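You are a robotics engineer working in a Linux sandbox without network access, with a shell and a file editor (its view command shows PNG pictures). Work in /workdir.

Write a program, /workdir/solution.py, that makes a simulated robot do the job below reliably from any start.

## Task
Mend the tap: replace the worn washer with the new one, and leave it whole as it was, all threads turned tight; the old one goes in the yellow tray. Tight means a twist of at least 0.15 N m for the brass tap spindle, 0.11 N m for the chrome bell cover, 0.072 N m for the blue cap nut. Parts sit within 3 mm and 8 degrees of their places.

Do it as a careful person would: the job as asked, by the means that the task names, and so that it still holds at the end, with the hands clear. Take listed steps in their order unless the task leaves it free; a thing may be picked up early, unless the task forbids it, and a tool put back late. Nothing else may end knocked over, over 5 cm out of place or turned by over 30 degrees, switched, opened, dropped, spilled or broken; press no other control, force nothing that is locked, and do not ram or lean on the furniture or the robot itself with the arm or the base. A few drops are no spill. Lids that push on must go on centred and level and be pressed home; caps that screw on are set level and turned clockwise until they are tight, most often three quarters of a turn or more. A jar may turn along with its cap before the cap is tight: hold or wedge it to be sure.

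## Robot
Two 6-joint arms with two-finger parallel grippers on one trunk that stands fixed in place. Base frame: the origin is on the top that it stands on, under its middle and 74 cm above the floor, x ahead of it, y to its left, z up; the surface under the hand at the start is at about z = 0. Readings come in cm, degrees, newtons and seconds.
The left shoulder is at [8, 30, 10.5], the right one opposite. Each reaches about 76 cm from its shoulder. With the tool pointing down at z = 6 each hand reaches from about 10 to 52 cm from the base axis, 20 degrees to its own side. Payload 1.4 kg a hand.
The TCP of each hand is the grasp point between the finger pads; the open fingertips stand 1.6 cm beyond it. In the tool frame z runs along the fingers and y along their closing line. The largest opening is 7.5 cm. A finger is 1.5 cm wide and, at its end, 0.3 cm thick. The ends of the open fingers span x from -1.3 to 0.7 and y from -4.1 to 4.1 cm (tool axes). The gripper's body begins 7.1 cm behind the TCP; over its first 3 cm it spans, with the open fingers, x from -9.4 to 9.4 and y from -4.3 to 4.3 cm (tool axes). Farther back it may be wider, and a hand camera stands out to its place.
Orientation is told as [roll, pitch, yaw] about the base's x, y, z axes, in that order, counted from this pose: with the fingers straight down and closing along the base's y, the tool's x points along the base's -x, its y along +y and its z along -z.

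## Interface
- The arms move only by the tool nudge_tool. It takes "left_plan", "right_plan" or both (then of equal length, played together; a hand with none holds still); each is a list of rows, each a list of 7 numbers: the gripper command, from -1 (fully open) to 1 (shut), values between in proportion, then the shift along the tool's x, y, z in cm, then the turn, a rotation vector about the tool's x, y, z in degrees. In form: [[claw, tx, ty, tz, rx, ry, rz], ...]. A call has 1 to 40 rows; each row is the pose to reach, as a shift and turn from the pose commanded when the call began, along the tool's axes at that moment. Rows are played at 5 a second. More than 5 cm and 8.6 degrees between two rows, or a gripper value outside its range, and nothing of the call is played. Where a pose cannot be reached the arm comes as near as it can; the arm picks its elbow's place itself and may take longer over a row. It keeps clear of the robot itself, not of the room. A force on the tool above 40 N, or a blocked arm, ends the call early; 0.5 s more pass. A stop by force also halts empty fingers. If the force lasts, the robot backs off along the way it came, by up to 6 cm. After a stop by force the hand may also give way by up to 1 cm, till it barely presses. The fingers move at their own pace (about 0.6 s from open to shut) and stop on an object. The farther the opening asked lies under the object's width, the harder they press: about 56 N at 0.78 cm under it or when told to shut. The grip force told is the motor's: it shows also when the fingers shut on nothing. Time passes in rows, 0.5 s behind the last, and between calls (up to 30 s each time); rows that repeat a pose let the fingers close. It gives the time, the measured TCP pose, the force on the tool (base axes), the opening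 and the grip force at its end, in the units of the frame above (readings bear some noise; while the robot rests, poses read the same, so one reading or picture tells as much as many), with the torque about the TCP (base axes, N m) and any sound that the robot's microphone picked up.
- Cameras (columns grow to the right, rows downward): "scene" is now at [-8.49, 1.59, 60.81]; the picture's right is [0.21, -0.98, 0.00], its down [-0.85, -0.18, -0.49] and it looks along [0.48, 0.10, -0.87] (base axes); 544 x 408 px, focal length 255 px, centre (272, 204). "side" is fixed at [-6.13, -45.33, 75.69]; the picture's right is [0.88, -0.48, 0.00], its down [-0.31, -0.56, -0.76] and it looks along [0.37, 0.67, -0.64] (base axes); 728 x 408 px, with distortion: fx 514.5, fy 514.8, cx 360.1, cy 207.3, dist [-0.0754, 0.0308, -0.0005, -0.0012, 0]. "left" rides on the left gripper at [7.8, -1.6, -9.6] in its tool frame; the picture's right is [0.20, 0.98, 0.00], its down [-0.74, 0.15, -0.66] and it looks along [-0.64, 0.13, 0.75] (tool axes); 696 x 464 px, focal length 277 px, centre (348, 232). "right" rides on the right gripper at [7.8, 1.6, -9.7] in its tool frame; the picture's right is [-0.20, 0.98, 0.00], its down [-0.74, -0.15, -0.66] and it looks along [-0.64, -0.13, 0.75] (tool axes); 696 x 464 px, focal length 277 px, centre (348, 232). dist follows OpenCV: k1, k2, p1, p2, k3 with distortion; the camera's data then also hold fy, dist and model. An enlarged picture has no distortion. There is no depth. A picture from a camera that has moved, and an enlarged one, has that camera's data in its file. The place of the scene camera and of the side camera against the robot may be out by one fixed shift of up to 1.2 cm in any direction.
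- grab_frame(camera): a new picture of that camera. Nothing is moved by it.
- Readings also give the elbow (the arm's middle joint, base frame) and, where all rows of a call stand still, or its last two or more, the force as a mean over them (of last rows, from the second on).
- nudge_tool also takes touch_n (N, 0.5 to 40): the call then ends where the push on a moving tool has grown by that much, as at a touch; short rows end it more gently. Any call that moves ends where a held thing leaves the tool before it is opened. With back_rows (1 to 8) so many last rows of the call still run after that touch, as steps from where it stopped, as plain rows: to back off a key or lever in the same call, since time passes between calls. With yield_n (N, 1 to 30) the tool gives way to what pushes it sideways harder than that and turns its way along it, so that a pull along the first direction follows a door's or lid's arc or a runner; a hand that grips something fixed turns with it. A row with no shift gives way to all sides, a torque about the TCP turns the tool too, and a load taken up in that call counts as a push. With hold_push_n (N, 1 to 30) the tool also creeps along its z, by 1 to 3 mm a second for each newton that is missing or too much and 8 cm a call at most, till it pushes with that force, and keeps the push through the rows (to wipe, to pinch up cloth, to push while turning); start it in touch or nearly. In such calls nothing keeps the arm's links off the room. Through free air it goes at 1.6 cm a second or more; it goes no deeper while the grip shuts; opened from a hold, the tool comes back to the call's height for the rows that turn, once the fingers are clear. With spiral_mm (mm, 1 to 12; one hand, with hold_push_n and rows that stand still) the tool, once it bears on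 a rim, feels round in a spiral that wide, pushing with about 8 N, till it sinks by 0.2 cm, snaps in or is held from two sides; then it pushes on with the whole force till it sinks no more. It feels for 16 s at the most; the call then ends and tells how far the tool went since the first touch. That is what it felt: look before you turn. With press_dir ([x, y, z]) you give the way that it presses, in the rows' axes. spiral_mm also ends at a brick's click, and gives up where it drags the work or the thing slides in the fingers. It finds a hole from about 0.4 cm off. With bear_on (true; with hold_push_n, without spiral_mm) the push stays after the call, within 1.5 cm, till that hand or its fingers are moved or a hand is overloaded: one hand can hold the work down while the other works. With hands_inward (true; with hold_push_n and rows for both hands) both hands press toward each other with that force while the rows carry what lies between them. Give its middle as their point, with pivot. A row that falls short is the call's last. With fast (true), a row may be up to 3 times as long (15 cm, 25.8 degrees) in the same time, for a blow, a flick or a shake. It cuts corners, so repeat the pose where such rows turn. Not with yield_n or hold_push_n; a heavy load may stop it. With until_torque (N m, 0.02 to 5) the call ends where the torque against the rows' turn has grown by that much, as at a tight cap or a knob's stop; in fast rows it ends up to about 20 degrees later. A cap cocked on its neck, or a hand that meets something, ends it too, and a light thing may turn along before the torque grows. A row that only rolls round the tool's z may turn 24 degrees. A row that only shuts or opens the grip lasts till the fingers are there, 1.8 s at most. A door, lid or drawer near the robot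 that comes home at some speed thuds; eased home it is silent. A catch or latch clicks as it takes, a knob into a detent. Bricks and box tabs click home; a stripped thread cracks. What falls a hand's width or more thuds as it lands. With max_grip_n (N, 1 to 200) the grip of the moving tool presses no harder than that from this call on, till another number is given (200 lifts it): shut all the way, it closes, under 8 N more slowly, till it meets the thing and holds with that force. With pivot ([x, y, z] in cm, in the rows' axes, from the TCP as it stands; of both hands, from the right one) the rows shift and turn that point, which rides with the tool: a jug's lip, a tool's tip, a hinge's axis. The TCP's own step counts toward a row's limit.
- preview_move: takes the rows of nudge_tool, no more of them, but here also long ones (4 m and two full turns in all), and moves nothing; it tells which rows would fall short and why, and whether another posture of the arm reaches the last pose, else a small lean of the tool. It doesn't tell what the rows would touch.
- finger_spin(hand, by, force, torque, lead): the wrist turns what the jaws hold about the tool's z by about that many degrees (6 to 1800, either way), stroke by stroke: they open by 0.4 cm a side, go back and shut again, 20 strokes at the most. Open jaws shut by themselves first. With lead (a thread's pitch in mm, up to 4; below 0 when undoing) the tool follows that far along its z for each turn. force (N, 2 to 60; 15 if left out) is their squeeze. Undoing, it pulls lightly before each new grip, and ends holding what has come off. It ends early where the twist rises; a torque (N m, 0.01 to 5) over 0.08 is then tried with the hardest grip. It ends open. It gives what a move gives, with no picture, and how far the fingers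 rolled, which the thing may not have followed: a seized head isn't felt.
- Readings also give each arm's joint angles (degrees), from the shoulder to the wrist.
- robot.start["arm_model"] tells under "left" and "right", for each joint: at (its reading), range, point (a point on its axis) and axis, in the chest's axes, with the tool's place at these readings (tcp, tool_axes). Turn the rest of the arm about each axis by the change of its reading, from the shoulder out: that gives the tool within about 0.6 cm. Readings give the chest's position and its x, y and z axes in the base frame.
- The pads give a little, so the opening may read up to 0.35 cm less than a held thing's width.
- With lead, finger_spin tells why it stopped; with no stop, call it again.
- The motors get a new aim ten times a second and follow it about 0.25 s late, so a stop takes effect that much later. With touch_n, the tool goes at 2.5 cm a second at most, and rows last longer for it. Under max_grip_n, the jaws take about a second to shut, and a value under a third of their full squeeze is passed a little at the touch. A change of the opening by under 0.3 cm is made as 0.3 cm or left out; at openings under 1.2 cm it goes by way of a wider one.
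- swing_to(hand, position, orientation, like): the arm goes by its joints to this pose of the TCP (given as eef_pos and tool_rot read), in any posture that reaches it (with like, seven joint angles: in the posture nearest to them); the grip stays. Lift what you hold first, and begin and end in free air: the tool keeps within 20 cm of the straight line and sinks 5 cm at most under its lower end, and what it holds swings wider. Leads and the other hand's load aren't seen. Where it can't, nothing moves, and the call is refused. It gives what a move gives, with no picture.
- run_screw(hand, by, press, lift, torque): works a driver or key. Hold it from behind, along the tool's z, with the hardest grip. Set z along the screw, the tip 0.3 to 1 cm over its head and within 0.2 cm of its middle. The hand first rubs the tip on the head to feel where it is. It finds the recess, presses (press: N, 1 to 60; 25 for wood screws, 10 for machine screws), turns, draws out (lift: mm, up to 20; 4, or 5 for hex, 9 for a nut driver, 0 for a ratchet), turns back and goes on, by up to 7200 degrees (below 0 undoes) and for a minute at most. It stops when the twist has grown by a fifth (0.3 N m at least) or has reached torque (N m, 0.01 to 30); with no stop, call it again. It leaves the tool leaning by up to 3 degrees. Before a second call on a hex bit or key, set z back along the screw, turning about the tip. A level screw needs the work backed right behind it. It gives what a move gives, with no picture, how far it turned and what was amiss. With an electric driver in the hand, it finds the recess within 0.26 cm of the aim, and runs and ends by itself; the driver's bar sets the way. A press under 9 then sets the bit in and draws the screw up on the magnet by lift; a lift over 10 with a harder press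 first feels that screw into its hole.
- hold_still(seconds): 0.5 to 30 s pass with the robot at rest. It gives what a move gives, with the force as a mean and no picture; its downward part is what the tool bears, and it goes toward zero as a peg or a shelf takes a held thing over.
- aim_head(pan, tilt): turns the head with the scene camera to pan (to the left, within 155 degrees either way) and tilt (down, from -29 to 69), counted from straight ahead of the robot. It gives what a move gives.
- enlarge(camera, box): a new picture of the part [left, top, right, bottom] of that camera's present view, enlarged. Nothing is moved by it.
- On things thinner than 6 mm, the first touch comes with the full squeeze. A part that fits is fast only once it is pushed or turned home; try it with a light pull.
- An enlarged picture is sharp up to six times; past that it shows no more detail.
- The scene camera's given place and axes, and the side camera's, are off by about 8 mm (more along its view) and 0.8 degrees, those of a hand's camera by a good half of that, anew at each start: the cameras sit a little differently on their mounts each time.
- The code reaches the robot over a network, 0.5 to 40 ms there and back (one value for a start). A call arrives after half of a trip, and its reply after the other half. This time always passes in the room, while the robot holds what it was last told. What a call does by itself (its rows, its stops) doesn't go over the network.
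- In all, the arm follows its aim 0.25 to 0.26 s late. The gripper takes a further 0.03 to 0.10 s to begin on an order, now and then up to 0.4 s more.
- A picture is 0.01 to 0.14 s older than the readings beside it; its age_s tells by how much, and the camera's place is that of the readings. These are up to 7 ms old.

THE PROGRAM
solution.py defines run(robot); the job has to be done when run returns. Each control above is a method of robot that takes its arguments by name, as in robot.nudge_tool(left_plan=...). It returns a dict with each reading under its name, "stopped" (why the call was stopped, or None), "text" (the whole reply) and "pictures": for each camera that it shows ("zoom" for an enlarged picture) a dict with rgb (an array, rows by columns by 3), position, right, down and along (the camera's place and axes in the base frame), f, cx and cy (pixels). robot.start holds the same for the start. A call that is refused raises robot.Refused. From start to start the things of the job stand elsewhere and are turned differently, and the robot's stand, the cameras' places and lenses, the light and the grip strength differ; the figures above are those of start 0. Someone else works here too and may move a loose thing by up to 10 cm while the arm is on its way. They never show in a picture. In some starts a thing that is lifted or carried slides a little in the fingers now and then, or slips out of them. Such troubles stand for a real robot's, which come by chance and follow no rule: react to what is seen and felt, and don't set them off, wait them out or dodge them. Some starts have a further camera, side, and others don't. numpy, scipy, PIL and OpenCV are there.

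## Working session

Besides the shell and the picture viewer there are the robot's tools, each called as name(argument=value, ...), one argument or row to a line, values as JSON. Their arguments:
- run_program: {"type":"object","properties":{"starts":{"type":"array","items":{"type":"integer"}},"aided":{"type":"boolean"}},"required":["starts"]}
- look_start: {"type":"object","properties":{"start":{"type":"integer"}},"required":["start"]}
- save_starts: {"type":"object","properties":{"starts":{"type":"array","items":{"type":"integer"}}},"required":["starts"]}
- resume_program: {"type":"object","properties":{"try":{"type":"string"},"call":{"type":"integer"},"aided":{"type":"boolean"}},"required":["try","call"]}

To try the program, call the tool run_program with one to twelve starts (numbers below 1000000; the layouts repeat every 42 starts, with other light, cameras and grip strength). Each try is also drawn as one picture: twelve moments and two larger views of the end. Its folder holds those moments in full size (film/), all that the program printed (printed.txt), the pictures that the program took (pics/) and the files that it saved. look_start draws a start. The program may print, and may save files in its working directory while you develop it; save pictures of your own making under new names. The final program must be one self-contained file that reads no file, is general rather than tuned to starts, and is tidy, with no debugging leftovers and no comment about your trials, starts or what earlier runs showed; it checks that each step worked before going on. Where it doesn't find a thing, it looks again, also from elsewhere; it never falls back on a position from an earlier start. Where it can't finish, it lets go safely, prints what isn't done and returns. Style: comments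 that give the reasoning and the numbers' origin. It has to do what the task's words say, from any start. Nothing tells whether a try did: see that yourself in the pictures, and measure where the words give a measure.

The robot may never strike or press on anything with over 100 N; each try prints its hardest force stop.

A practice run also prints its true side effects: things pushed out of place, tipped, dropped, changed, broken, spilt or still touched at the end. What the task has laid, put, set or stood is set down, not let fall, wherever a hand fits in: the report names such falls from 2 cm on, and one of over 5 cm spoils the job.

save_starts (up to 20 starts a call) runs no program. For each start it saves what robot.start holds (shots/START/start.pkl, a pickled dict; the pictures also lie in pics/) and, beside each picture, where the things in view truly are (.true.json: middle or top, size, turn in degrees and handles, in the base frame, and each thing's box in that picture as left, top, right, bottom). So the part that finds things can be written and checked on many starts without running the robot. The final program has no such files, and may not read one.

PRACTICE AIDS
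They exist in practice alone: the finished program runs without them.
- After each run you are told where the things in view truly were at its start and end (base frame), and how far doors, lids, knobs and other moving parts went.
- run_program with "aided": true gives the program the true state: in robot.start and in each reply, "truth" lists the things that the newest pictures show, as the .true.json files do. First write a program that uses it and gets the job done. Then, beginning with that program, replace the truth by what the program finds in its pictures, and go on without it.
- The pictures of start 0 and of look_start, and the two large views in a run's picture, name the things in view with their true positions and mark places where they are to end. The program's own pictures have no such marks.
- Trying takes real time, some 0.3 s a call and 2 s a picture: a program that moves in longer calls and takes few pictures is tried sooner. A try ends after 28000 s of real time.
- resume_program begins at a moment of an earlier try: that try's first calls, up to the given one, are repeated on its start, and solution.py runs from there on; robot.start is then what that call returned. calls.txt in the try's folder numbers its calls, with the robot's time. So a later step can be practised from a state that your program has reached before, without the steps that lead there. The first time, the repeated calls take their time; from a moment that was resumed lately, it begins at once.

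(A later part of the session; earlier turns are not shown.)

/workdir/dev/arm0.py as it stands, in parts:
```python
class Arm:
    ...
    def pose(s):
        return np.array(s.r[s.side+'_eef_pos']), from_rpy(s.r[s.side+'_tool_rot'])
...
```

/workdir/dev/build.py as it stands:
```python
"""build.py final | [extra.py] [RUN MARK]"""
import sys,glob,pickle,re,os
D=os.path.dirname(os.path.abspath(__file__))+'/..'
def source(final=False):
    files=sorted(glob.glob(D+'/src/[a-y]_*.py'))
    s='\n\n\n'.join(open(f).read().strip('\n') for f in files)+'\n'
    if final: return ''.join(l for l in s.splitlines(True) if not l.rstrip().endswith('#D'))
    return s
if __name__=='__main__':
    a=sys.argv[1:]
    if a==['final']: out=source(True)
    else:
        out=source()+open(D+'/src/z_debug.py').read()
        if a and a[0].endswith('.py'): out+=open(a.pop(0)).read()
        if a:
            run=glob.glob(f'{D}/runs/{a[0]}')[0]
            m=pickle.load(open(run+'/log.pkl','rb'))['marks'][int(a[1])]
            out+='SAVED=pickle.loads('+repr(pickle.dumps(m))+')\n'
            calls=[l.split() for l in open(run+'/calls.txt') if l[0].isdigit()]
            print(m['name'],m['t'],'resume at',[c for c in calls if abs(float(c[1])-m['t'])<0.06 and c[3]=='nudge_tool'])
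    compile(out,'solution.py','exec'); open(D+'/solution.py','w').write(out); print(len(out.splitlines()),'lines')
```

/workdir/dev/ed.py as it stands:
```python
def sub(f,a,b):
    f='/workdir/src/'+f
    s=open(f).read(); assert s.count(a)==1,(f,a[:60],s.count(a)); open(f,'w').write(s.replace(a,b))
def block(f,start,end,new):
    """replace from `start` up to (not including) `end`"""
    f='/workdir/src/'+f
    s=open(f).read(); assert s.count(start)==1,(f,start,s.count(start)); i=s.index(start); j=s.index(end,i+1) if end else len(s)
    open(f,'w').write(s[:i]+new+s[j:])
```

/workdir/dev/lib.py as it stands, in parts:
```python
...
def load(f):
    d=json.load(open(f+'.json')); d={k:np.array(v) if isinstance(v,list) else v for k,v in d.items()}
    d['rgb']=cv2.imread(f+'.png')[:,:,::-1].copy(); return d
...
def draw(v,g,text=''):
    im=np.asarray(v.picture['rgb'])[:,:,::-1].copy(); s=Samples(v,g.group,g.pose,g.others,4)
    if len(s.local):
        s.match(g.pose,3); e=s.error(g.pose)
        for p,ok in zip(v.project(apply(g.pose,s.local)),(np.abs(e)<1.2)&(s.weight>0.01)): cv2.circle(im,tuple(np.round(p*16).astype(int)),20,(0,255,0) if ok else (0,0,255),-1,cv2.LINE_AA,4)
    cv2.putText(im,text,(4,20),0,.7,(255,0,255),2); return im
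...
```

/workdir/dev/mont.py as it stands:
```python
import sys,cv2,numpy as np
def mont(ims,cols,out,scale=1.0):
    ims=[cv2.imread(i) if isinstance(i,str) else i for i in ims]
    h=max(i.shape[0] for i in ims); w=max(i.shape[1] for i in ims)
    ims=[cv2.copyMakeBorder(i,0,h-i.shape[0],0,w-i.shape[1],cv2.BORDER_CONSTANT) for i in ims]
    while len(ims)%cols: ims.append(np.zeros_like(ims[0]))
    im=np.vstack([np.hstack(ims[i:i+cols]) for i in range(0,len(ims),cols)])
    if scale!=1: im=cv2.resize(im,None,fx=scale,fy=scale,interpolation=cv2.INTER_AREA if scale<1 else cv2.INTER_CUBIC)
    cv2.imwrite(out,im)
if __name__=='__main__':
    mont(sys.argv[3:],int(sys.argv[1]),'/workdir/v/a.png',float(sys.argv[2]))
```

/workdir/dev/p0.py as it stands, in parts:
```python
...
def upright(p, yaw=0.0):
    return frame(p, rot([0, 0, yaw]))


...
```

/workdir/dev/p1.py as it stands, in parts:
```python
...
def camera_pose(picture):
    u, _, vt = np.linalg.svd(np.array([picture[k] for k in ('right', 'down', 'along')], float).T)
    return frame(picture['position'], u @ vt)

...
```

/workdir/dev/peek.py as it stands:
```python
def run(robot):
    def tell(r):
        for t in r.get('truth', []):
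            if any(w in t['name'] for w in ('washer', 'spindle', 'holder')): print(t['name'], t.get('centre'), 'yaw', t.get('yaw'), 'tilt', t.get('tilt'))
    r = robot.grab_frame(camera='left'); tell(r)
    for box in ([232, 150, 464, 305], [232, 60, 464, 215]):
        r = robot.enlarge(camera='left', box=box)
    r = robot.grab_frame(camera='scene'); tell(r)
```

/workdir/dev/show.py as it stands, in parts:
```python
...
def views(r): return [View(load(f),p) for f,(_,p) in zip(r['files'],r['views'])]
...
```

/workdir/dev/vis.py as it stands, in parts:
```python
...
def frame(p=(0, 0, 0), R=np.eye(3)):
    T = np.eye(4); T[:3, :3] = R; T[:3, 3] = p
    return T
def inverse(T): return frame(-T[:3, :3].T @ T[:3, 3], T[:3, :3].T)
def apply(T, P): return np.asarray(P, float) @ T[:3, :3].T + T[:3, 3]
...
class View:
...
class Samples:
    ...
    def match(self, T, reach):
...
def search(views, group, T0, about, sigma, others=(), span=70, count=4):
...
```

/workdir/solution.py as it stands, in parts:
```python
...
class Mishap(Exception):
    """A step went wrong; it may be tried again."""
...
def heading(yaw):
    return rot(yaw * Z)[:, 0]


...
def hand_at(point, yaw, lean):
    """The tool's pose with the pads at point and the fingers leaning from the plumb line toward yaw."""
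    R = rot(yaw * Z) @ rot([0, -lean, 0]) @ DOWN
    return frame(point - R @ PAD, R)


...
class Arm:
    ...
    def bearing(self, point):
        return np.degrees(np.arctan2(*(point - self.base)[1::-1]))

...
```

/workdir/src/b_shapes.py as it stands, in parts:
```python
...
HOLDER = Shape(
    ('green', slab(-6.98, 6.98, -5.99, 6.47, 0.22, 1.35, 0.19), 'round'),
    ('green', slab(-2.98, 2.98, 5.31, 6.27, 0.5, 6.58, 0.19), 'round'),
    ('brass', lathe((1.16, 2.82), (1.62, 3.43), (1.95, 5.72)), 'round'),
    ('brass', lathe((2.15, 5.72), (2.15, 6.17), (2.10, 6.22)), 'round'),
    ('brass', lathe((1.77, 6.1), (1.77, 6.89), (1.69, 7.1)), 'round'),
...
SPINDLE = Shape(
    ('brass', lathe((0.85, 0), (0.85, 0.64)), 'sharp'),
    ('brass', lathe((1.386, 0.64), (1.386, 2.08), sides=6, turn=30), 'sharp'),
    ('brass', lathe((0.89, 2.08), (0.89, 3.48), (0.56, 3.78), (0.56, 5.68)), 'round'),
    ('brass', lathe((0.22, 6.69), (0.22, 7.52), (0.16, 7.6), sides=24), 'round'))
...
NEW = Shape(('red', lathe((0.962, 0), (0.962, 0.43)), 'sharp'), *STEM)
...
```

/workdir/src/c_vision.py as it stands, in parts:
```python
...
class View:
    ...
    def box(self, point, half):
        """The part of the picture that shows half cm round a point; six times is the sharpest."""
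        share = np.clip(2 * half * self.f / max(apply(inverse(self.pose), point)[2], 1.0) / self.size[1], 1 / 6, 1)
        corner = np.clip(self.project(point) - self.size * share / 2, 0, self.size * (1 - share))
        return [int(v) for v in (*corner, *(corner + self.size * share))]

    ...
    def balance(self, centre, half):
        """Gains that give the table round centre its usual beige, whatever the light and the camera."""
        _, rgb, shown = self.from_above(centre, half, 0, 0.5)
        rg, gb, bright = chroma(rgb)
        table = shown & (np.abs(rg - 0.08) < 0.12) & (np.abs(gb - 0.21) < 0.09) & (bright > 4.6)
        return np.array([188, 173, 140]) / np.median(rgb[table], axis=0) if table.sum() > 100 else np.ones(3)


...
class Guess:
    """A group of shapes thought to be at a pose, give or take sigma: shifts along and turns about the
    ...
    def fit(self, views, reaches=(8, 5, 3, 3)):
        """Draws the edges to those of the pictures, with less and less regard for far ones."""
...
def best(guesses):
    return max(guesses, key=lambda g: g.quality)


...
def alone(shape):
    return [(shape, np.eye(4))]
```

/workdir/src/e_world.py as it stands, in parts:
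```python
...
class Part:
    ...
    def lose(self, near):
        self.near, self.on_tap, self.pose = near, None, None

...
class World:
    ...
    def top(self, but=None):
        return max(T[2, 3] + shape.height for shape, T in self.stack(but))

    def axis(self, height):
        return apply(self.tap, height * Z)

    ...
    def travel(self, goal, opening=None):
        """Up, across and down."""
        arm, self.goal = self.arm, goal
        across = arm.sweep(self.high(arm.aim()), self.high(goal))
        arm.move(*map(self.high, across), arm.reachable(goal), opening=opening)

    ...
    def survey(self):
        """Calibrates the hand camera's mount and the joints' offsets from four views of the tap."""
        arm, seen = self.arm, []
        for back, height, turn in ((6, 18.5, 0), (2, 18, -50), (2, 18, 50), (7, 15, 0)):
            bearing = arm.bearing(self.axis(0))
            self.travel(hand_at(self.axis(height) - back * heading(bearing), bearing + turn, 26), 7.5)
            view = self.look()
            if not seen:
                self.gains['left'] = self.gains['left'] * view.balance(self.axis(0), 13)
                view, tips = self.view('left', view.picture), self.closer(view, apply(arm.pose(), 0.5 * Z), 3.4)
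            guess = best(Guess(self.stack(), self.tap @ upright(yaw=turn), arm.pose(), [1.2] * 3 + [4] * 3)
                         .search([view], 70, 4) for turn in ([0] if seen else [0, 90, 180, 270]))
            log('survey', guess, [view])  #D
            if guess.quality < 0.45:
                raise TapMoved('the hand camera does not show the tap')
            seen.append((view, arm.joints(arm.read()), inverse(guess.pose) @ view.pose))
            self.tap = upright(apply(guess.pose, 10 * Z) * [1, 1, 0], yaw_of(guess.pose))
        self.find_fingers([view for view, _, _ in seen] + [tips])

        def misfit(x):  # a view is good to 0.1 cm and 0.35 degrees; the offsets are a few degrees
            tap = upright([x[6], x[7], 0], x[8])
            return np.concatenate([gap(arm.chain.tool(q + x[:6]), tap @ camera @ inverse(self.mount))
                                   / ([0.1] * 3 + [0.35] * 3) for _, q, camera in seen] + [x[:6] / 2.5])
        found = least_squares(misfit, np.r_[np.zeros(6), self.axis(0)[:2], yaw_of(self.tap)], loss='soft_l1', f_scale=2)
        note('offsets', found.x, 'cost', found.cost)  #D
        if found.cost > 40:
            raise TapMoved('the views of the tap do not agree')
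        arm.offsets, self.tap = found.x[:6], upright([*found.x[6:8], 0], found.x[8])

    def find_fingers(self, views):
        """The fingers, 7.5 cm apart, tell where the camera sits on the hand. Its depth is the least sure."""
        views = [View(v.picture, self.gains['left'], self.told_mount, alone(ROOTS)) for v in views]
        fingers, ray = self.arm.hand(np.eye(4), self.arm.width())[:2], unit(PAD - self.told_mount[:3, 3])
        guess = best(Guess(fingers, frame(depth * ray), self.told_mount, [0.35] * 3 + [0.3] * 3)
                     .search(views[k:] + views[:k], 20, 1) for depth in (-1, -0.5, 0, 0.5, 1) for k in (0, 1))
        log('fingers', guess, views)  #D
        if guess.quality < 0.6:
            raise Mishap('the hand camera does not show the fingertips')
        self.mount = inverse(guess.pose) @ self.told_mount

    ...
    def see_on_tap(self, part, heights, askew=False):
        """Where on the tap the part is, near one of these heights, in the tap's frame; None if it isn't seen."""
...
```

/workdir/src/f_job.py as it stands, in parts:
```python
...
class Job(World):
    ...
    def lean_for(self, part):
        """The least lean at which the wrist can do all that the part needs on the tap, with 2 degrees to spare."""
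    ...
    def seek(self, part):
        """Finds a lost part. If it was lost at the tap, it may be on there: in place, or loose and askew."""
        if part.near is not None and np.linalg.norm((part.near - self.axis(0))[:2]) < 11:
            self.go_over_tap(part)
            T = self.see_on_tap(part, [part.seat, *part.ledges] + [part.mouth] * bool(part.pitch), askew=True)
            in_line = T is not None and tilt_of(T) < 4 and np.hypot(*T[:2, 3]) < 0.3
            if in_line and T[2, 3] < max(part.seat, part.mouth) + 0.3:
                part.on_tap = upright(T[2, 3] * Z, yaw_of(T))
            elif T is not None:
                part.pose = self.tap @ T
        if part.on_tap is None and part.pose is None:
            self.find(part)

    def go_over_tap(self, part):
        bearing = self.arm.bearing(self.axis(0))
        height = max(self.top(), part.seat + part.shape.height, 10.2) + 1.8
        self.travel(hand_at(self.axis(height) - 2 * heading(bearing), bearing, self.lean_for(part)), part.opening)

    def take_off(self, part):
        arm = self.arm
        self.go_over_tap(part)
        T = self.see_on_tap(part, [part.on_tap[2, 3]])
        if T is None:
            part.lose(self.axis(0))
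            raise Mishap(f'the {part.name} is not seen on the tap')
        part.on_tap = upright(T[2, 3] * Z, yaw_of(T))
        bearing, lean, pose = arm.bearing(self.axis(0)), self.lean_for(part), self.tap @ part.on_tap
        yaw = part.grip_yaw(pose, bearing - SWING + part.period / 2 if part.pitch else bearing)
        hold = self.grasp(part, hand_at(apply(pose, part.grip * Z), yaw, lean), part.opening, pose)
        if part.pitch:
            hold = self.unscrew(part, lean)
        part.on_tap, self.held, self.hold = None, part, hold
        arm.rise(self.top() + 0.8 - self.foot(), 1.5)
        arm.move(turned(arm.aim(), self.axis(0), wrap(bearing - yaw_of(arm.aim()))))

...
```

View /workdir/v/a.png

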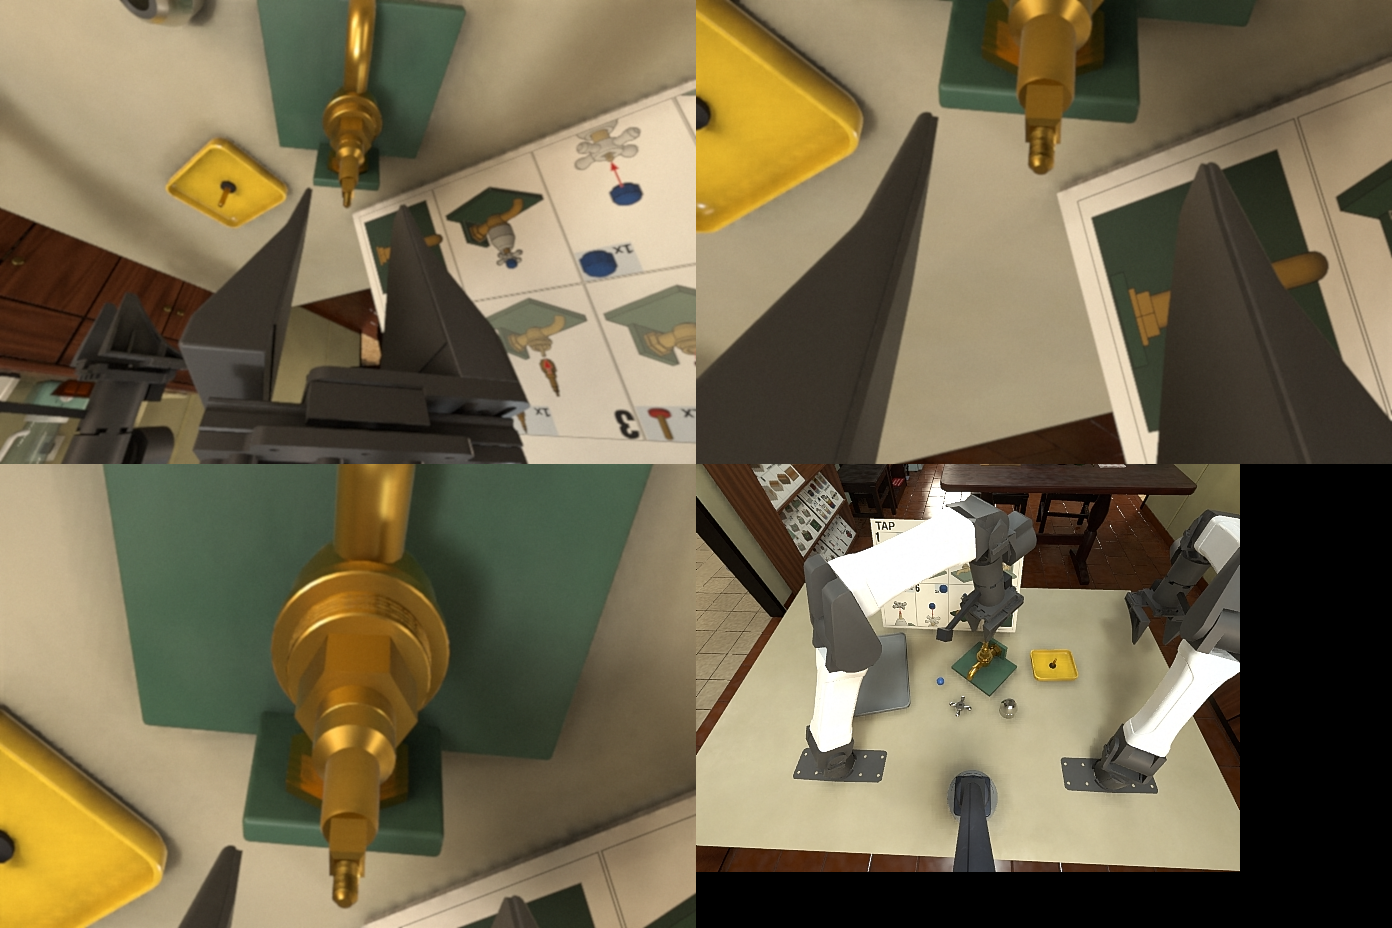

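```bash
cd /workdir/dev; cat > f237.py <<'EOF'
from lib import *
wide=View(load('keep237/418_left')); H=upright([33.4,-2.3,0],-129)
g=best(Guess(alone(HOLDER),H,frame(wide.pose[:3,3]),[1.2]*3+[4]*3).search([wide],70,4) for _ in (0,))
print('tap',g.quality,g.x)
gains=wide.balance(H[:3,3],13); print(gains)
E=H@inverse(g.pose)
def V(f): p=load('keep237/'+f); return View(p,gains,E@camera_pose(p))
wide,z=V('418_left'),V('420_zoom')
print('box',wide.box(apply(H,7.9*Z),3.5))
group=alone(HOLDER)+[(NEW,frame(5.6*Z))]
t=Guess(group,H,frame(apply(H,8*Z)),[1.5,1.5,.3,.5,.5,5]).search([wide],25); t.fit([wide,z],(6,4,3)); print('see_tap',t.quality,t.x)
tap=t.pose; views=[wide,z]; others=[(s,tap@T) for s,T in group]; ims=[draw(z,t,'tap')]
for with_washer in (True,):
  for turn in (-20,0,20):
    st=(alone(SPINDLE),tap@upright(6.4*Z,93+turn),frame(apply(tap,6.4*Z)),[.04,.04,.3,.5,.5,10],others)
    for name,gg in (('fit',Guess(*st).fit(views,(12,8,5,3))),('s0',Guess(*st).search(views,20)),('s1',Guess(*st).search(views[::-1],20))):
        print(turn,name,round(gg.quality,2),gg.count,gg.x)
        if turn==0: ims.append(draw(z,gg,name))
mont(ims,2,D+'/v/a.png',1)
EOF
python3 f237.py
```

```text
tap 0.73125 [ 1.55  0.98  0.44  1.51  3.32 -2.72]
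[1.12 1.13 1.16]
box [275, 89, 425, 189]
see_tap 0.6486261448792673 [-0.08  0.05  0.13 -0.25 -0.21 -0.02]
-20 fit 0.48 307 [-0.   -0.   -0.04  0.14 -0.16  3.67]
-20 s0 0.47 307 [-0.   -0.   -0.05  0.13 -0.16  2.83]
-20 s1 0.47 308 [-0.   -0.   -0.04  0.14 -0.16  3.24]
0 fit 0.56 299 [-0.01 -0.   -0.03  0.12 -0.2   0.96]
0 s0 0.55 302 [-0.   -0.   -0.04  0.11 -0.21  1.4 ]
0 s1 0.55 302 [-0.01 -0.   -0.03  0.12 -0.2   1.31]
20 fit 0.42 306 [-0.    0.   -0.05  0.16 -0.18  4.13]
20 s0 0.45 295 [-0.   -0.   -0.05  0.16 -0.16  3.18]
20 s1 0.45 295 [-0.   -0.   -0.05  0.16 -0.16  3.01]
```

View /workdir/v/a.png

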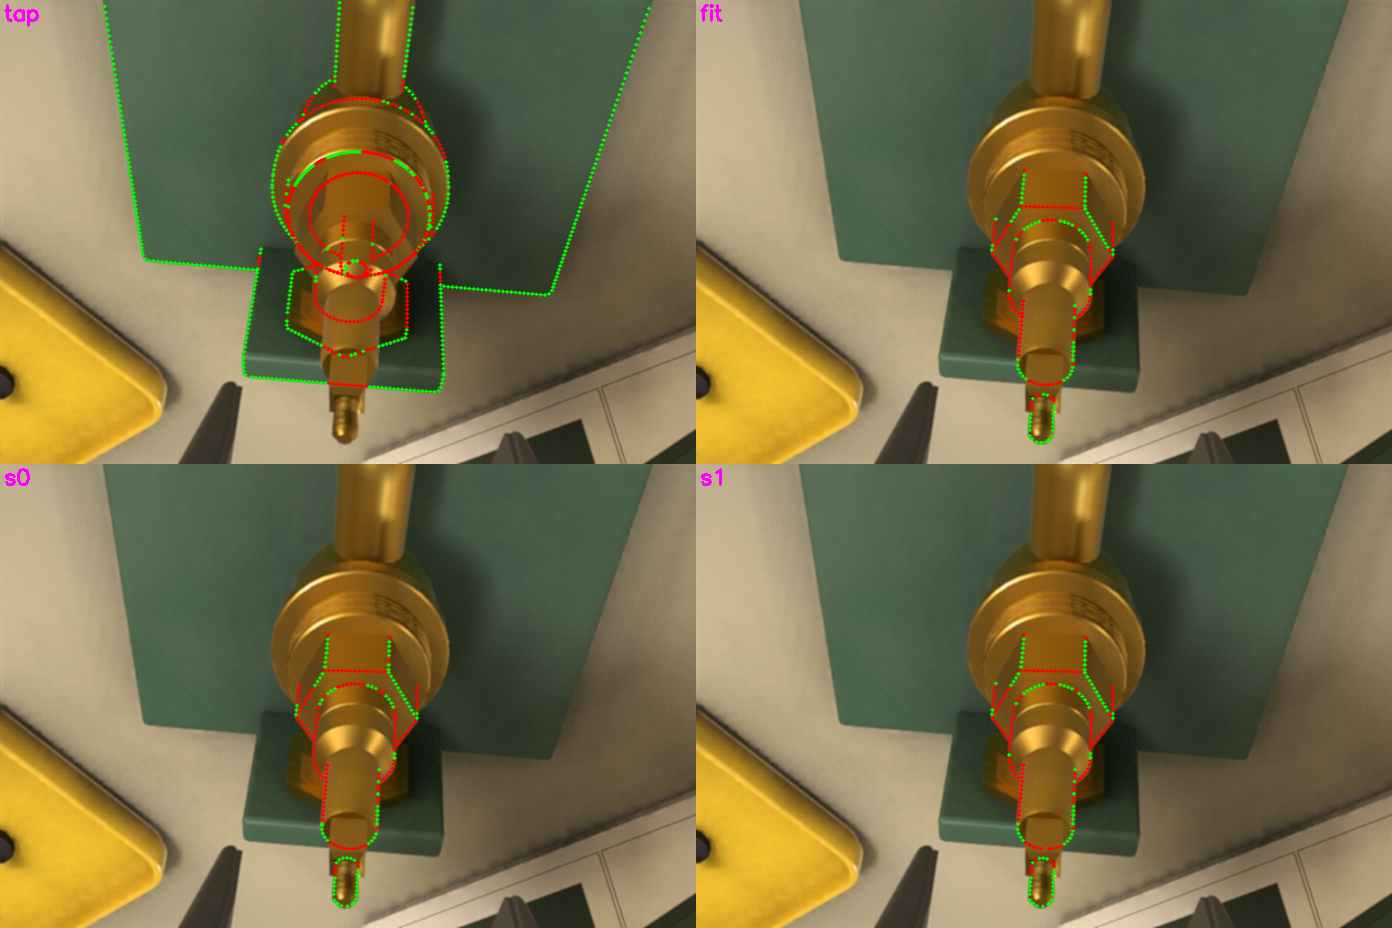

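```bash
cd /workdir; python3 - <<'EOF'
import glob,re,collections,numpy as np
d=collections.defaultdict(list)
for f in sorted(glob.glob('runs/03[6-8]*/out.txt')+glob.glob('runs/04[25]*/out.txt')):
    for l in open(f):
        m=re.match(r'\s*([\d.]+) (on tap|tap lost|tap|held|loose|survey|scene|find_tap|fingers) (.*?) ?q ([\d.]+) \[(.*)\]',l)
        if m: d[m[2],m[3].strip()].append((float(m[4]),float(m[5].split()[2]),f.split('/')[1],m[1]))
for k,v in sorted(d.items()):
    q=np.array([x[0] for x in v]); v.sort()
    print(k,len(v),'q pct 0/5/25/50',np.percentile(q,[0,5,25,50]).round(2), [(x[0],x[2][:3]+x[2][9:],x[3]) for x in v[:4]] if k[0]=='on tap' else '')
    if k[0]=='on tap': print('      dz',np.percentile([x[1] for x in v if x[0]>0.4],[0,5,50,95,100]).round(2))
EOF
```

```text
('find_tap', '') 40 q pct 0/5/25/50 [0.75 0.79 0.87 0.89] 
('fingers', '') 40 q pct 0/5/25/50 [0.64 0.7  0.89 0.94] 
('held', 'bell cover') 148 q pct 0/5/25/50 [0.23 0.75 0.82 0.85] 
('held', 'cap nut') 262 q pct 0/5/25/50 [0.16 0.53 0.64 0.69] 
('held', 'handle') 162 q pct 0/5/25/50 [0.45 0.67 0.73 0.78] 
('held', 'new washer') 134 q pct 0/5/25/50 [0.49 0.65 0.7  0.74] 
('held', 'spindle') 145 q pct 0/5/25/50 [0.24 0.54 0.67 0.72] 
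('held', 'worn washer') 57 q pct 0/5/25/50 [0.48 0.65 0.78 0.83] 
('loose', 'bell cover') 110 q pct 0/5/25/50 [0.   0.35 0.7  0.77] 
('loose', 'cap nut') 203 q pct 0/5/25/50 [0.   0.58 0.75 0.83] 
('loose', 'handle') 120 q pct 0/5/25/50 [0.   0.6  0.77 0.8 ] 
('loose', 'new washer') 59 q pct 0/5/25/50 [0.   0.55 0.76 0.83] 
('loose', 'spindle') 107 q pct 0/5/25/50 [0.   0.19 0.66 0.7 ] 
('loose', 'worn washer') 32 q pct 0/5/25/50 [0.44 0.71 0.8  0.82] 
('on tap', 'bell cover') 70 q pct 0/5/25/50 [0.22 0.29 0.83 0.87] [(0.22, '03873', '329.3'), (0.27, '03855', '279.5'), (0.27, '04585', '1133.1'), (0.29, '04288', '806.8')]
      dz [-0.02  0.    0.02  0.05  0.07]
('on tap', 'cap nut') 93 q pct 0/5/25/50 [0.   0.   0.   0.73] [(0.0, '03855', '798.0'), (0.0, '03873', '157.2'), (0.0, '04279', '192.6'), (0.0, '04280', '212.3')]
      dz [-0.18  0.    0.01  0.06  0.07]
('on tap', 'handle') 69 q pct 0/5/25/50 [0.15 0.2  0.79 0.86] [(0.15, '04283', '593.5'), (0.16, '03661', '710.2'), (0.19, '04589', '787.3'), (0.2, '04589', '547.0')]
      dz [-0.01 -0.    0.01  0.03  0.04]
('on tap', 'new washer') 42 q pct 0/5/25/50 [0.22 0.27 0.39 0.84] [(0.22, '04288', '1719.5'), (0.25, '04288', '1644.6'), (0.27, '03878', '569.0'), (0.3, '03875', '575.5')]
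      dz [-0.15 -0.07  0.04  0.14  0.15]
('on tap', 'spindle') 65 q pct 0/5/25/50 [0.15 0.16 0.53 0.69] [(0.15, '03878', '622.6'), (0.15, '04288', '1330.1'), (0.16, '04288', '1489.1'), (0.16, '04288', '1282.0')]
      dz [-0.07 -0.02  0.03  0.08  0.63]
('on tap', 'worn washer') 26 q pct 0/5/25/50 [0.68 0.79 0.87 0.9 ] [(0.68, '03768', '451.6'), (0.78, '03872', '407.6'), (0.82, '03662', '398.9'), (0.83, '03858', '458.6')]
      dz [-0.01  0.01  0.05  0.07  0.08]
('scene', '') 40 q pct 0/5/25/50 [0.61 0.62 0.68 0.74] 
('survey', '') 160 q pct 0/5/25/50 [0.63 0.71 0.82 0.87] 
('tap', '') 751 q pct 0/5/25/50 [0.36 0.63 0.71 0.77] 
```

```bash
cd /workdir; grep -h -H 'on tap spindle' runs/03[67]*/out.txt | sed 's/runs.//; s/.out.txt//' | awk '{print $1,$2,$7}' | sort -k3 -n | head -14 | tr '\n' ';'; echo; grep -H 'on tap cap' runs/03[67]*/out.txt | sed 's/runs.//; s/.out.txt//' | awk '{print $1,$2,$8}' | sort -k3 -n | head -8 | tr '\n' ';'; echo; grep -H 'on tap new' runs/03[67]*/out.txt | sed 's/runs.//; s/.out.txt//' | awk '{print $1,$2,$8}' | sort -k3 -n | head -8 | tr '\n' ';'; echo;  grep -H 'on tap spindle' runs/0*/out.txt | awk '$7>0.3 && $7<0.52' | cut -c1-120; grep -H -E 'fingers  q 0.[67]|scene  q 0.6[0-3]' runs/0[34]*/out.txt | cut -c1-110; ls -d runs/*/pics | head
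```

```text
036_start52: 309.6 0.46;037_start68: 802.6 0.49;036_start63: 298.2 0.5;036_start52: 638.7 0.51;036_start47: 572.5 0.52;036_start54: 599.4 0.53;036_start57: 578.9 0.53;036_start57: 307.3 0.54;037_start68: 329.6 0.56;036_start43: 293.6 0.58;036_start47: 287.2 0.58;036_start63: 593.4 0.58;037_start68: 765.7 0.58;036_start43: 573.8 0.6;
037_start65:1041.3 on [-0.;037_start65:1082.2 on [-0.;037_start67:1026.0 on [;037_start68:1139.0 on [-0.01;037_start68:1173.3 on [-0.01;037_start70:1005.6 on [;037_start70:1039.0 on [;036_start56: 862.8 0.66;
037_start68: 577.1 0.35;037_start68: 584.2 0.35;037_start68: 598.5 0.35;037_start68: 591.5 0.36;037_start68: 564.8 0.37;037_start68: 570.0 0.38;037_start68: 605.6 0.42;037_start68: 589.5 0.77;
runs/036_start52/out.txt: 309.6 on tap spindle q 0.46 [ 0.    0.   -0.   -0.02 -0.03  0.15]
runs/036_start52/out.txt: 638.7 on tap spindle q 0.51 [ 0.01 -0.    0.06 -0.16  0.01  4.15]
runs/036_start63/out.txt: 298.2 on tap spindle q 0.5 [ 0.   -0.01 -0.02 -0.06 -0.08 -0.14]
runs/037_start68/out.txt: 802.6 on tap spindle q 0.49 [ 0.    0.01 -0.07  0.05 -0.05  6.29]
runs/030_start3/out.txt:  21.8 fingers  q 0.68 [ 0.58 -0.2  -0.63 -0.04  0.11 -0.22]
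runs/033_start3/out.txt:  23.9 fingers  q 0.7 [ 0.55 -0.15 -1.11  0.01  0.21 -0.33]
runs/034_start3/out.txt:  23.1 fingers  q 0.68 [ 0.58 -0.23 -0.14 -0.01  0.11 -0.22]
runs/036_start63/out.txt:  24.1 fingers  q 0.75 [-0.21  0.05 -0.61  0.03  0.27  0.26]
runs/037_start68/out.txt:  22.3 scene  q 0.61 [ 0.73  0.04 -1.88  0.04 -0.23  1.21]
runs/037_start70/out.txt:  22.4 fingers  q 0.79 [ 0.29 -0.42 -0.85  0.11  0.3   0.05]
runs/038_start58/out.txt:  19.9 fingers  q 0.64 [-0.    0.04  0.14  0.15  0.12  0.25]
runs/038_start58/out.txt:  19.9 scene  q 0.63 [ 0.98 -0.1  -0.97 -0.33  0.2  -0.58]
runs/038_start72/out.txt:  22.1 scene  q 0.62 [ 0.58 -2.37 -1.45 -0.06 -0.01  1.07]
runs/038_start74/out.txt:  21.3 scene  q 0.62 [-0.98 -1.42  0.99 -0.15 -0.31  0.78]
runs/042_start81/out.txt:  22.5 fingers  q 0.76 [ 0.46 -0.3  -1.3   0.06  0.01 -0.09]
runs/045_start87/out.txt:  24.1 fingers  q 0.68 [-0.05 -0.52 -0.93  0.38  0.2  -0.08]
runs/045_start89/out.txt:  23.9 fingers  q 0.72 [ 0.07 -0.47  0.45  0.08 -0.01 -0.04]
runs/045_start92/out.txt:  23.7 fingers  q 0.7 [-0.06 -0.06 -1.29  0.23  0.11 -0.29]
runs/049_start237/pics
```

```bash
cd /workdir; awk '$1>535 && $1<625' runs/037_start68/out.txt | cut -c1-170 | grep -v -E ' (tap|align|hold|held) ' | head -70; grep -H 'on tap' runs/0{36,37,38,42,45}*/out.txt | awk '{for(i=1;i<=NF;i++) if($i=="q") q=$(i+1); if(q>0.28&&q<0.62) print}' | grep -v -E 'spindle|037_start68' | cut -c6-110
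```

```text
 536.4 slid? 0.7 0.7 [-0.01 -0.01 -0.01 -0.04 -0.24  0.  ]
 539.6 TRY new washer 7.0 (0.13, 0) 7.28
 546.4 TRY scrubbed 7.1
 551.0 slid? 0.66 0.69 [ -0.01  -0.02   0.06  -0.1  -12.82   0.  ]
 554.9 slid? 0.71 0.71 [ 0.03 -0.01 -0.    0.1   0.35 -0.  ]
 560.3 TRY new washer 7.0 (-0.26, 0) 6.68
 562.1 seated 5.84
 564.8 MARK 7 mishap the new washer is not on its seat
 570.0 MARK 8 mishap the new washer is not seen on the tap
 577.1 MARK 9 mishap the new washer is not seen on the tap
 584.2 MARK 10 mishap the new washer is not seen on the tap
 591.5 MARK 11 mishap the new washer is not seen on the tap
 598.5 MARK 12 mishap the new washer is not seen on the tap
 613.0 closed new washer 0.6
 615.1 slid? 0.72 0.78 [-0.17 -0.01  0.08  0.07 -1.4  -0.  ]
 615.1    CHECK new washer err [-0.05  0.04  0.08] true [-0.08 -0.07  9.4 ] tilt 0.67 0 at [35.9, 3.1, 9.4] yaw -0.12 21.0
 617.1 slid? 0.62 0.69 [-0.08 -0.01  0.04  0.13 -1.98  0.  ]
 622.0 slid? 0.69 0.68 [-0.09 -0.01  0.13  0.04  1.23 -0.  ]
 624.4 TRY new washer 7.0 (0, 0) 7.23
037_start70/out.txt:1005.6 on tap cap nut q 0.5 [ 0.   -0.01 -0.18 -0.03 -0.01  0.  ]
037_start70/out.txt:1039.0 on tap cap nut q 0.57 [ 0.    0.   -0.07  0.03 -0.03 -0.  ]
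038_start73/out.txt:1360.5 on tap cap nut q 0.59 [-0.01 -0.01 -0.02  0.04 -0.02 -0.  ]
038_start75/out.txt: 575.5 on tap new washer q 0.3 [-0.09  0.03 -0.1  -1.1  -2.75  0.  ]
038_start77/out.txt: 702.5 on tap bell cover q 0.34 [ 0.08 -0.03  0.03 -1.79 -6.35 -0.  ]
042_start86/out.txt:1006.4 on tap bell cover q 0.34 [ 0.06 -0.03  0.02 -2.91 -5.24 -0.  ]
042_start88/out.txt: 688.1 on tap bell cover q 0.3 [ 0.07 -0.07 -0.   -3.6  -4.98  0.  ]
042_start88/out.txt: 806.8 on tap bell cover q 0.29 [ 0.1  -0.07  0.01 -3.52 -5.42 -0.  ]
045_start85/out.txt: 776.2 on tap bell cover q 0.35 [ 0.12 -0.06  0.01 -2.89 -5.03 -0.  ]
045_start85/out.txt:1755.7 on tap new washer q 0.42 [-0.16  0.05 -0.15  3.51 -1.36  0.  ]
045_start85/out.txt:1834.7 on tap new washer q 0.31 [-0.05  0.05 -0.07 -1.66 -1.72  0.  ]
045_start87/out.txt: 832.0 on tap bell cover q 0.35 [ 0.05 -0.04 -0.01 -3.32 -3.92  0.  ]
045_start89/out.txt: 960.3 on tap bell cover q 0.34 [ 0.07 -0.06 -0.03 -3.7  -4.26 -0.  ]
045_start89/out.txt:1099.7 on tap bell cover q 0.36 [ 0.06 -0.06  0.01 -4.15 -4.19 -0.  ]
```

```bash
cd /workdir; awk '$1>555 && $1<616' runs/037_start68/out.txt | cut -c1-150; grep -n 'def see_on_tap' -A14 runs/037_start68/solution.py | cut -c1-140; ls -d runs/*/film 2>/dev/null; grep -H 'on tap new' runs/0{36,37,38,42,45}*/out.txt | awk '$8>0.5' | cut -c6-110 | head -40
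```

```text
 560.3 TRY new washer 7.0 (-0.26, 0) 6.68
 562.1 seated 5.84
 564.8 tap  q 0.61 [-0.05 -0.03 -0.03 -0.48 -0.12 -0.15]
 564.8 on tap new washer q 0.37 [ 0.01  0.02 -0.05 -0.03  0.01 -0.  ]
 564.8 MARK 7 mishap the new washer is not on its seat
 570.0 tap  q 0.59 [-0.02  0.01  0.03 -0.43 -0.15 -0.03]
 570.0 on tap new washer q 0.38 [ 0.01  0.03 -0.05 -0.03  0.01 -0.  ]
 570.0 MARK 8 mishap the new washer is not seen on the tap
 575.1 tap  q 0.62 [-0.03  0.06 -0.03 -0.47 -0.15 -0.01]
 575.1 on tap new washer q 0.82 [ 0.03  0.06  0.02 -1.18 -0.54 -0.  ]
 577.1 tap  q 0.58 [-0.02  0.07  0.01 -0.47 -0.15 -0.02]
 577.1 on tap new washer q 0.35 [ 0.01  0.02 -0.05 -0.03  0.01 -0.  ]
 577.1 MARK 9 mishap the new washer is not seen on the tap
 582.2 tap  q 0.62 [ 0.02  0.11  0.03 -0.47 -0.14  0.09]
 582.2 on tap new washer q 0.79 [ 0.03  0.05  0.02 -1.23 -0.61 -0.  ]
 584.2 tap  q 0.58 [ 0.    0.11 -0.01 -0.48 -0.11  0.01]
 584.2 on tap new washer q 0.35 [ 0.    0.01 -0.06 -0.02  0.   -0.  ]
 584.2 MARK 10 mishap the new washer is not seen on the tap
 589.5 tap  q 0.61 [ 0.03  0.1  -0.06 -0.48 -0.09  0.14]
 589.5 on tap new washer q 0.77 [ 0.04  0.06  0.03 -1.39 -0.69 -0.  ]
 591.5 tap  q 0.6 [-0.02  0.06  0.04 -0.5  -0.11 -0.03]
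 591.5 on tap new washer q 0.36 [ 0.    0.02 -0.07 -0.03  0.01  0.  ]
 591.5 MARK 11 mishap the new washer is not seen on the tap
 596.5 tap  q 0.63 [-0.09  0.01 -0.01 -0.47 -0.13 -0.14]
 596.5 on tap new washer q 0.77 [ 0.03  0.04  0.03 -1.59 -0.63 -0.  ]
 598.5 tap  q 0.58 [-0.05  0.04  0.01 -0.46 -0.13 -0.05]
 598.5 on tap new washer q 0.35 [ 0.    0.02 -0.07 -0.02  0.   -0.  ]
 598.5 MARK 12 mishap the new washer is not seen on the tap
 603.6 tap  q 0.6 [-0.01  0.05  0.01 -0.47 -0.13 -0.03]
 603.6 on tap new washer q 0.8 [ 0.04  0.05  0.03 -1.57 -0.71 -0.  ]
 605.6 tap  q 0.59 [-0.05  0.07  0.01 -0.47 -0.12 -0.05]
 605.6 on tap new washer q 0.42 [ 0.01  0.03 -0.08 -0.03  0.01 -0.  ]
 613.0 closed new washer 0.6
 615.1 slid? 0.72 0.78 [-0.17 -0.01  0.08  0.07 -1.4  -0.  ]
 615.1 held new washer q 0.72 [-0.12 -0.01  0.08  0.1  -0.04  0.  ]
 615.1    CHECK new washer err [-0.05  0.04  0.08] true [-0.08 -0.07  9.4 ] tilt 0.67 0 at [35.9, 3.1, 9.4] yaw -0.12 21.0
 615.1 hold [-0.01  0.01 -0.41] 11.3 12
987:    def see_on_tap(self, part, heights, askew=False):
988-        """Where on the tap the part is, near one of these heights, in the tap's frame; None if it isn't seen."""
989-        views = self.see_tap(np.mean(heights) + min(part.shape.height / 2 + 1.5, 2.5) - 1)
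990-        play, tilt = (0.3, 8) if askew else (0.1 if part in (self.new, self.worn) else 0.04, 0.5)
991-        yaw = 0.0 if part.on_tap is None else yaw_of(part.on_tap)
992-        guesses = [Guess(alone(part.shape), self.tap @ upright(z * Z, yaw + turn), frame(self.axis(z)),
993-                         [play, play, 0.3, tilt, tilt, 10 if part.period else 0.01], self.things(part))
994-                   for z in heights for turn in part.turns(3)]
995-        guess = best(g.search(views, 20) if askew else g.fit(views, (12, 8, 5, 3)) for g in guesses)
996-        log('on tap', guess, views, part)  #D
997-        return inverse(self.tap) @ guess.pose if guess.quality > 0.4 else None
998-
999-    def see_square(self, view):
1000-        """Finds the turn of the spindle's square. Brass against brass, its edges score 0.7 when met, else 0.45."""
1001-        close, yaws = self.closer(view, self.axis(12.8), 1.5), np.arange(0, 90, 1.5)
runs/049_start237/film
036_start43/out.txt: 459.5 on tap new washer q 0.85 [-0.01 -0.04  0.14  0.07 -0.02 -0.  ]
036_start47/out.txt: 451.9 on tap new washer q 0.98 [0.02 0.01 0.06 0.   0.03 0.  ]
036_start49/out.txt: 453.0 on tap new washer q 0.88 [ 0.03  0.05  0.11 -0.03  0.03 -0.  ]
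036_start52/out.txt: 511.3 on tap new washer q 0.9 [-0.01 -0.01  0.06  0.01 -0.01  0.  ]
036_start54/out.txt: 476.9 on tap new washer q 0.94 [ 0.02  0.01  0.06 -0.01  0.05 -0.  ]
036_start56/out.txt: 451.2 on tap new washer q 0.95 [-0.02 -0.04  0.02  0.05 -0.03  0.  ]
036_start57/out.txt: 468.1 on tap new washer q 0.98 [-0.02 -0.02  0.03  0.01 -0.02 -0.  ]
036_start59/out.txt: 494.3 on tap new washer q 0.82 [ 0.01  0.01  0.04 -0.01  0.02 -0.  ]
036_start61/out.txt: 473.1 on tap new washer q 0.85 [-0.01 -0.04  0.11  0.05 -0.    0.  ]
036_start62/out.txt: 466.4 on tap new washer q 0.83 [-0.01 -0.04  0.07  0.05 -0.02  0.  ]
036_start63/out.txt: 466.7 on tap new washer q 0.92 [-0.01 -0.02  0.11  0.05 -0.02  0.  ]
036_start64/out.txt: 461.7 on tap new washer q 0.85 [ 0.03  0.03  0.04 -0.04  0.05  0.  ]
037_start65/out.txt: 546.1 on tap new washer q 0.9 [-0.01 -0.07  0.15  0.08 -0.02  0.  ]
037_start67/out.txt: 507.4 on tap new washer q 0.86 [ 0.   -0.05  0.14  0.06  0.    0.  ]
037_start68/out.txt: 575.1 on tap new washer q 0.82 [ 0.03  0.06  0.02 -1.18 -0.54 -0.  ]
037_start68/out.txt: 582.2 on tap new washer q 0.79 [ 0.03  0.05  0.02 -1.23 -0.61 -0.  ]
037_start68/out.txt: 589.5 on tap new washer q 0.77 [ 0.04  0.06  0.03 -1.39 -0.69 -0.  ]
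037_start68/out.txt: 596.5 on tap new washer q 0.77 [ 0.03  0.04  0.03 -1.59 -0.63 -0.  ]
037_start68/out.txt: 603.6 on tap new washer q 0.8 [ 0.04  0.05  0.03 -1.57 -0.71 -0.  ]
037_start68/out.txt: 649.8 on tap new washer q 0.8 [-0.    0.01 -0.05 -0.03  0.   -0.  ]
037_start70/out.txt: 528.4 on tap new washer q 0.84 [-0.02 -0.03  0.02  0.03 -0.02  0.  ]
038_start55/out.txt: 503.5 on tap new washer q 0.87 [-0.02 -0.01 -0.06  0.05 -0.21 -0.  ]
038_start58/out.txt: 517.7 on tap new washer q 0.87 [ 0.   -0.03  0.08  0.18  0.1  -0.  ]
038_start72/out.txt: 463.9 on tap new washer q 0.95 [ 0.01  0.    0.08 -0.06  0.02  0.  ]
038_start73/out.txt: 666.3 on tap new washer q 0.93 [ 0.02  0.04  0.09 -0.12  0.07  0.  ]
038_start74/out.txt: 532.5 on tap new washer q 0.9 [-0.02 -0.01 -0.02 -0.   -0.11  0.  ]
038_start75/out.txt: 660.2 on tap new washer q 0.93 [ 0.01 -0.03  0.13  0.25  0.21 -0.  ]
038_start77/out.txt: 560.1 on tap new washer q 0.88 [-0.01 -0.06  0.09  0.2  -0.03  0.  ]
038_start78/out.txt: 602.6 on tap new washer q 0.93 [-0.    0.02  0.   -0.16 -0.11 -0.  ]
042_start88/out.txt:1644.6 on tap new washer q 0.25 [-0.06  0.06 -0.08 -2.68 -2.75  0.  ]
042_start88/out.txt:1719.5 on tap new washer q 0.22 [-0.05  0.06 -0.07 -2.61 -2.76 -0.  ]
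045_start85/out.txt:1755.7 on tap new washer q 0.42 [-0.16  0.05 -0.15  3.51 -1.36  0.  ]
045_start85/out.txt:1834.7 on tap new washer q 0.31 [-0.05  0.05 -0.07 -1.66 -1.72  0.  ]
```

```bash
cd /workdir; grep -h 'on tap spindle' runs/0*/out.txt | awk '$6<0.46 {printf "%s ", $6}'; echo; cat > /tmp/e2.py <<'EOF'
import sys; sys.path.insert(0,'/workdir/dev')
from ed import *
sub('e_world.py',"""        return inverse(self.tap) @ guess.pose if guess.quality > 0.4 else None
""","""        # Against the brass body as few as 0.4 of the spindle's edges show; an empty tap meets 0.2 of them.
        return inverse(self.tap) @ guess.pose if guess.quality > (0.3 if part is self.spindle else 0.4) else None
""")
sub('e_world.py',"""        if guess.quality < 0.6:
            raise Mishap('the hand camera does not show the fingertips')""","""        if guess.quality < 0.45:
            raise Mishap('the hand camera does not show the fingertips')""")
block('f_job.py',"    def go_over_tap(self, part):","        if T is None:\n            part.lose(self.axis(0))",'''    def go_over_tap(self, part, turn=0):
        yaw = self.arm.bearing(self.axis(0)) + turn
        height = max(self.top(), part.seat + part.shape.height, 10.2) + 1.8
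        self.travel(hand_at(self.axis(height) - 2 * heading(yaw), yaw, self.lean_for(part)), part.opening)

    def inspect(self, part, height):
        """The part's pose on the tap, near that height. None only if it shows from none of three sides."""
        for turn in (0, 40, -40):
            self.go_over_tap(part, turn)
            T = self.see_on_tap(part, [height])
            if T is not None:
                return T
        return None

    def take_off(self, part):
        arm, T = self.arm, self.inspect(part, part.on_tap[2, 3])
''')
sub('f_job.py',"""        self.go_over_tap(part)
        T = self.see_on_tap(part, [part.seat])
""","""        T = self.inspect(part, part.seat)
""")
EOF
python3 /tmp/e2.py; sed -n '/def go_over_tap/,/def failed_before/p' src/f_job.py; cp dev/peek.py solution.py
```

```text
0.08 0.08 0.1 0.11 0.17 0.23 0.15 0.16 0.16 0.17 0.16 0.15 0.16 0.23 0.23 0.2 
    def go_over_tap(self, part, turn=0):
        yaw = self.arm.bearing(self.axis(0)) + turn
        height = max(self.top(), part.seat + part.shape.height, 10.2) + 1.8
        self.travel(hand_at(self.axis(height) - 2 * heading(yaw), yaw, self.lean_for(part)), part.opening)

    def inspect(self, part, height):
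        """The part's pose on the tap, near that height. None only if it shows from none of three sides."""
        for turn in (0, 40, -40):
            self.go_over_tap(part, turn)
            T = self.see_on_tap(part, [height])
            if T is not None:
                return T
        return None

    def take_off(self, part):
        arm, T = self.arm, self.inspect(part, part.on_tap[2, 3])
        if T is None:
            part.lose(self.axis(0))
            raise Mishap(f'the {part.name} is not seen on the tap')
        part.on_tap = upright(T[2, 3] * Z, yaw_of(T))
        bearing, lean, pose = arm.bearing(self.axis(0)), self.lean_for(part), self.tap @ part.on_tap
        yaw = part.grip_yaw(pose, bearing - SWING + part.period / 2 if part.pitch else bearing)
        hold = self.grasp(part, hand_at(apply(pose, part.grip * Z), yaw, lean), part.opening, pose)
        if part.pitch:
            hold = self.unscrew(part, lean)
        part.on_tap, self.held, self.hold = None, part, hold
        arm.rise(self.top() + 0.8 - self.foot(), 1.5)
        arm.move(turned(arm.aim(), self.axis(0), wrap(bearing - yaw_of(arm.aim()))))

    def failed_before(self, tool):
```

resume_program(
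  try="048_start237",
  call=469,
  aided=true,
)

```text
start 237: the program ran to its end; ended at 816 s after 4 calls; force stops 0; side effects: none; picture: runs/050_start237/film.png
truly, at the start (base frame, cm): tap in its holder middle [33.3, -2.2, 3.6], turned -129.0 degrees; new washer middle [25.1, 23.6, 2.2], turned -77.0 degrees; chrome cross handle middle [33.4, -2.3, 12.7], turned -129.0 degrees; chrome bell cover middle [33.4, -2.3, 8.6], turned -129.0 degrees; blue cap nut middle [33.4, -2.3, 14.2], turned -129.0 degrees; canilla scrap top [35.0, -22.0, 0.4], turned -87.0 degrees; grey parts tray middle [30.8, 30.0, 0.9], turned -77.0 degrees; yellow tray middle [35.0, -22.0, 0.9], turned -87.0 degrees; tap leaflet middle [57.6, 8.6, 13.3], turned -91.0 degrees
truly, at the end (base frame, cm): tap in its holder middle [33.3, -2.2, 3.6], turned -129.0 degrees; chrome cross handle middle [21.3, 3.6, 0.6], turned -103.0 degrees; brass tap spindle middle [33.4, -2.3, 10.2], turned -39.0 degrees; chrome bell cover middle [20.7, -8.5, 2.4], turned 158.0 degrees; blue cap nut middle [28.5, 9.5, 0.9], turned -63.0 degrees; worn washer middle [35.0, -22.0, 2.1], turned -141.0 degrees; canilla scrap top [35.0, -22.0, 0.4], turned -87.0 degrees; yellow tray middle [35.0, -22.0, 0.9], turned -87.0 degrees; tap leaflet middle [57.6, 8.6, 13.3], turned -91.0 degrees; grey parts tray middle [30.8, 30.0, 0.9], turned -77.0 degrees
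tap in its holder [33.3, -2.2, 3.6] yaw -129.0 tilt 0
brass tap spindle [33.4, -2.3, 10.2] yaw -39.0 tilt 0
worn washer [35.0, -22.0, 2.1] yaw -141.0 tilt 0
tap in its holder [33.3, -2.2, 3.6] yaw -129.0 tilt 0
brass tap spindle [33.4, -2.3, 10.2] yaw -39.0 tilt 0
worn washer [35.0, -22.0, 2.1] yaw -141.0 tilt 0
```

```bash
cd /workdir; cp dev/final_047.py solution.py
```

```text
(no output)
```

```bash
cd /workdir; cp dev/peek.py solution.py
```

```text
(no output)
```

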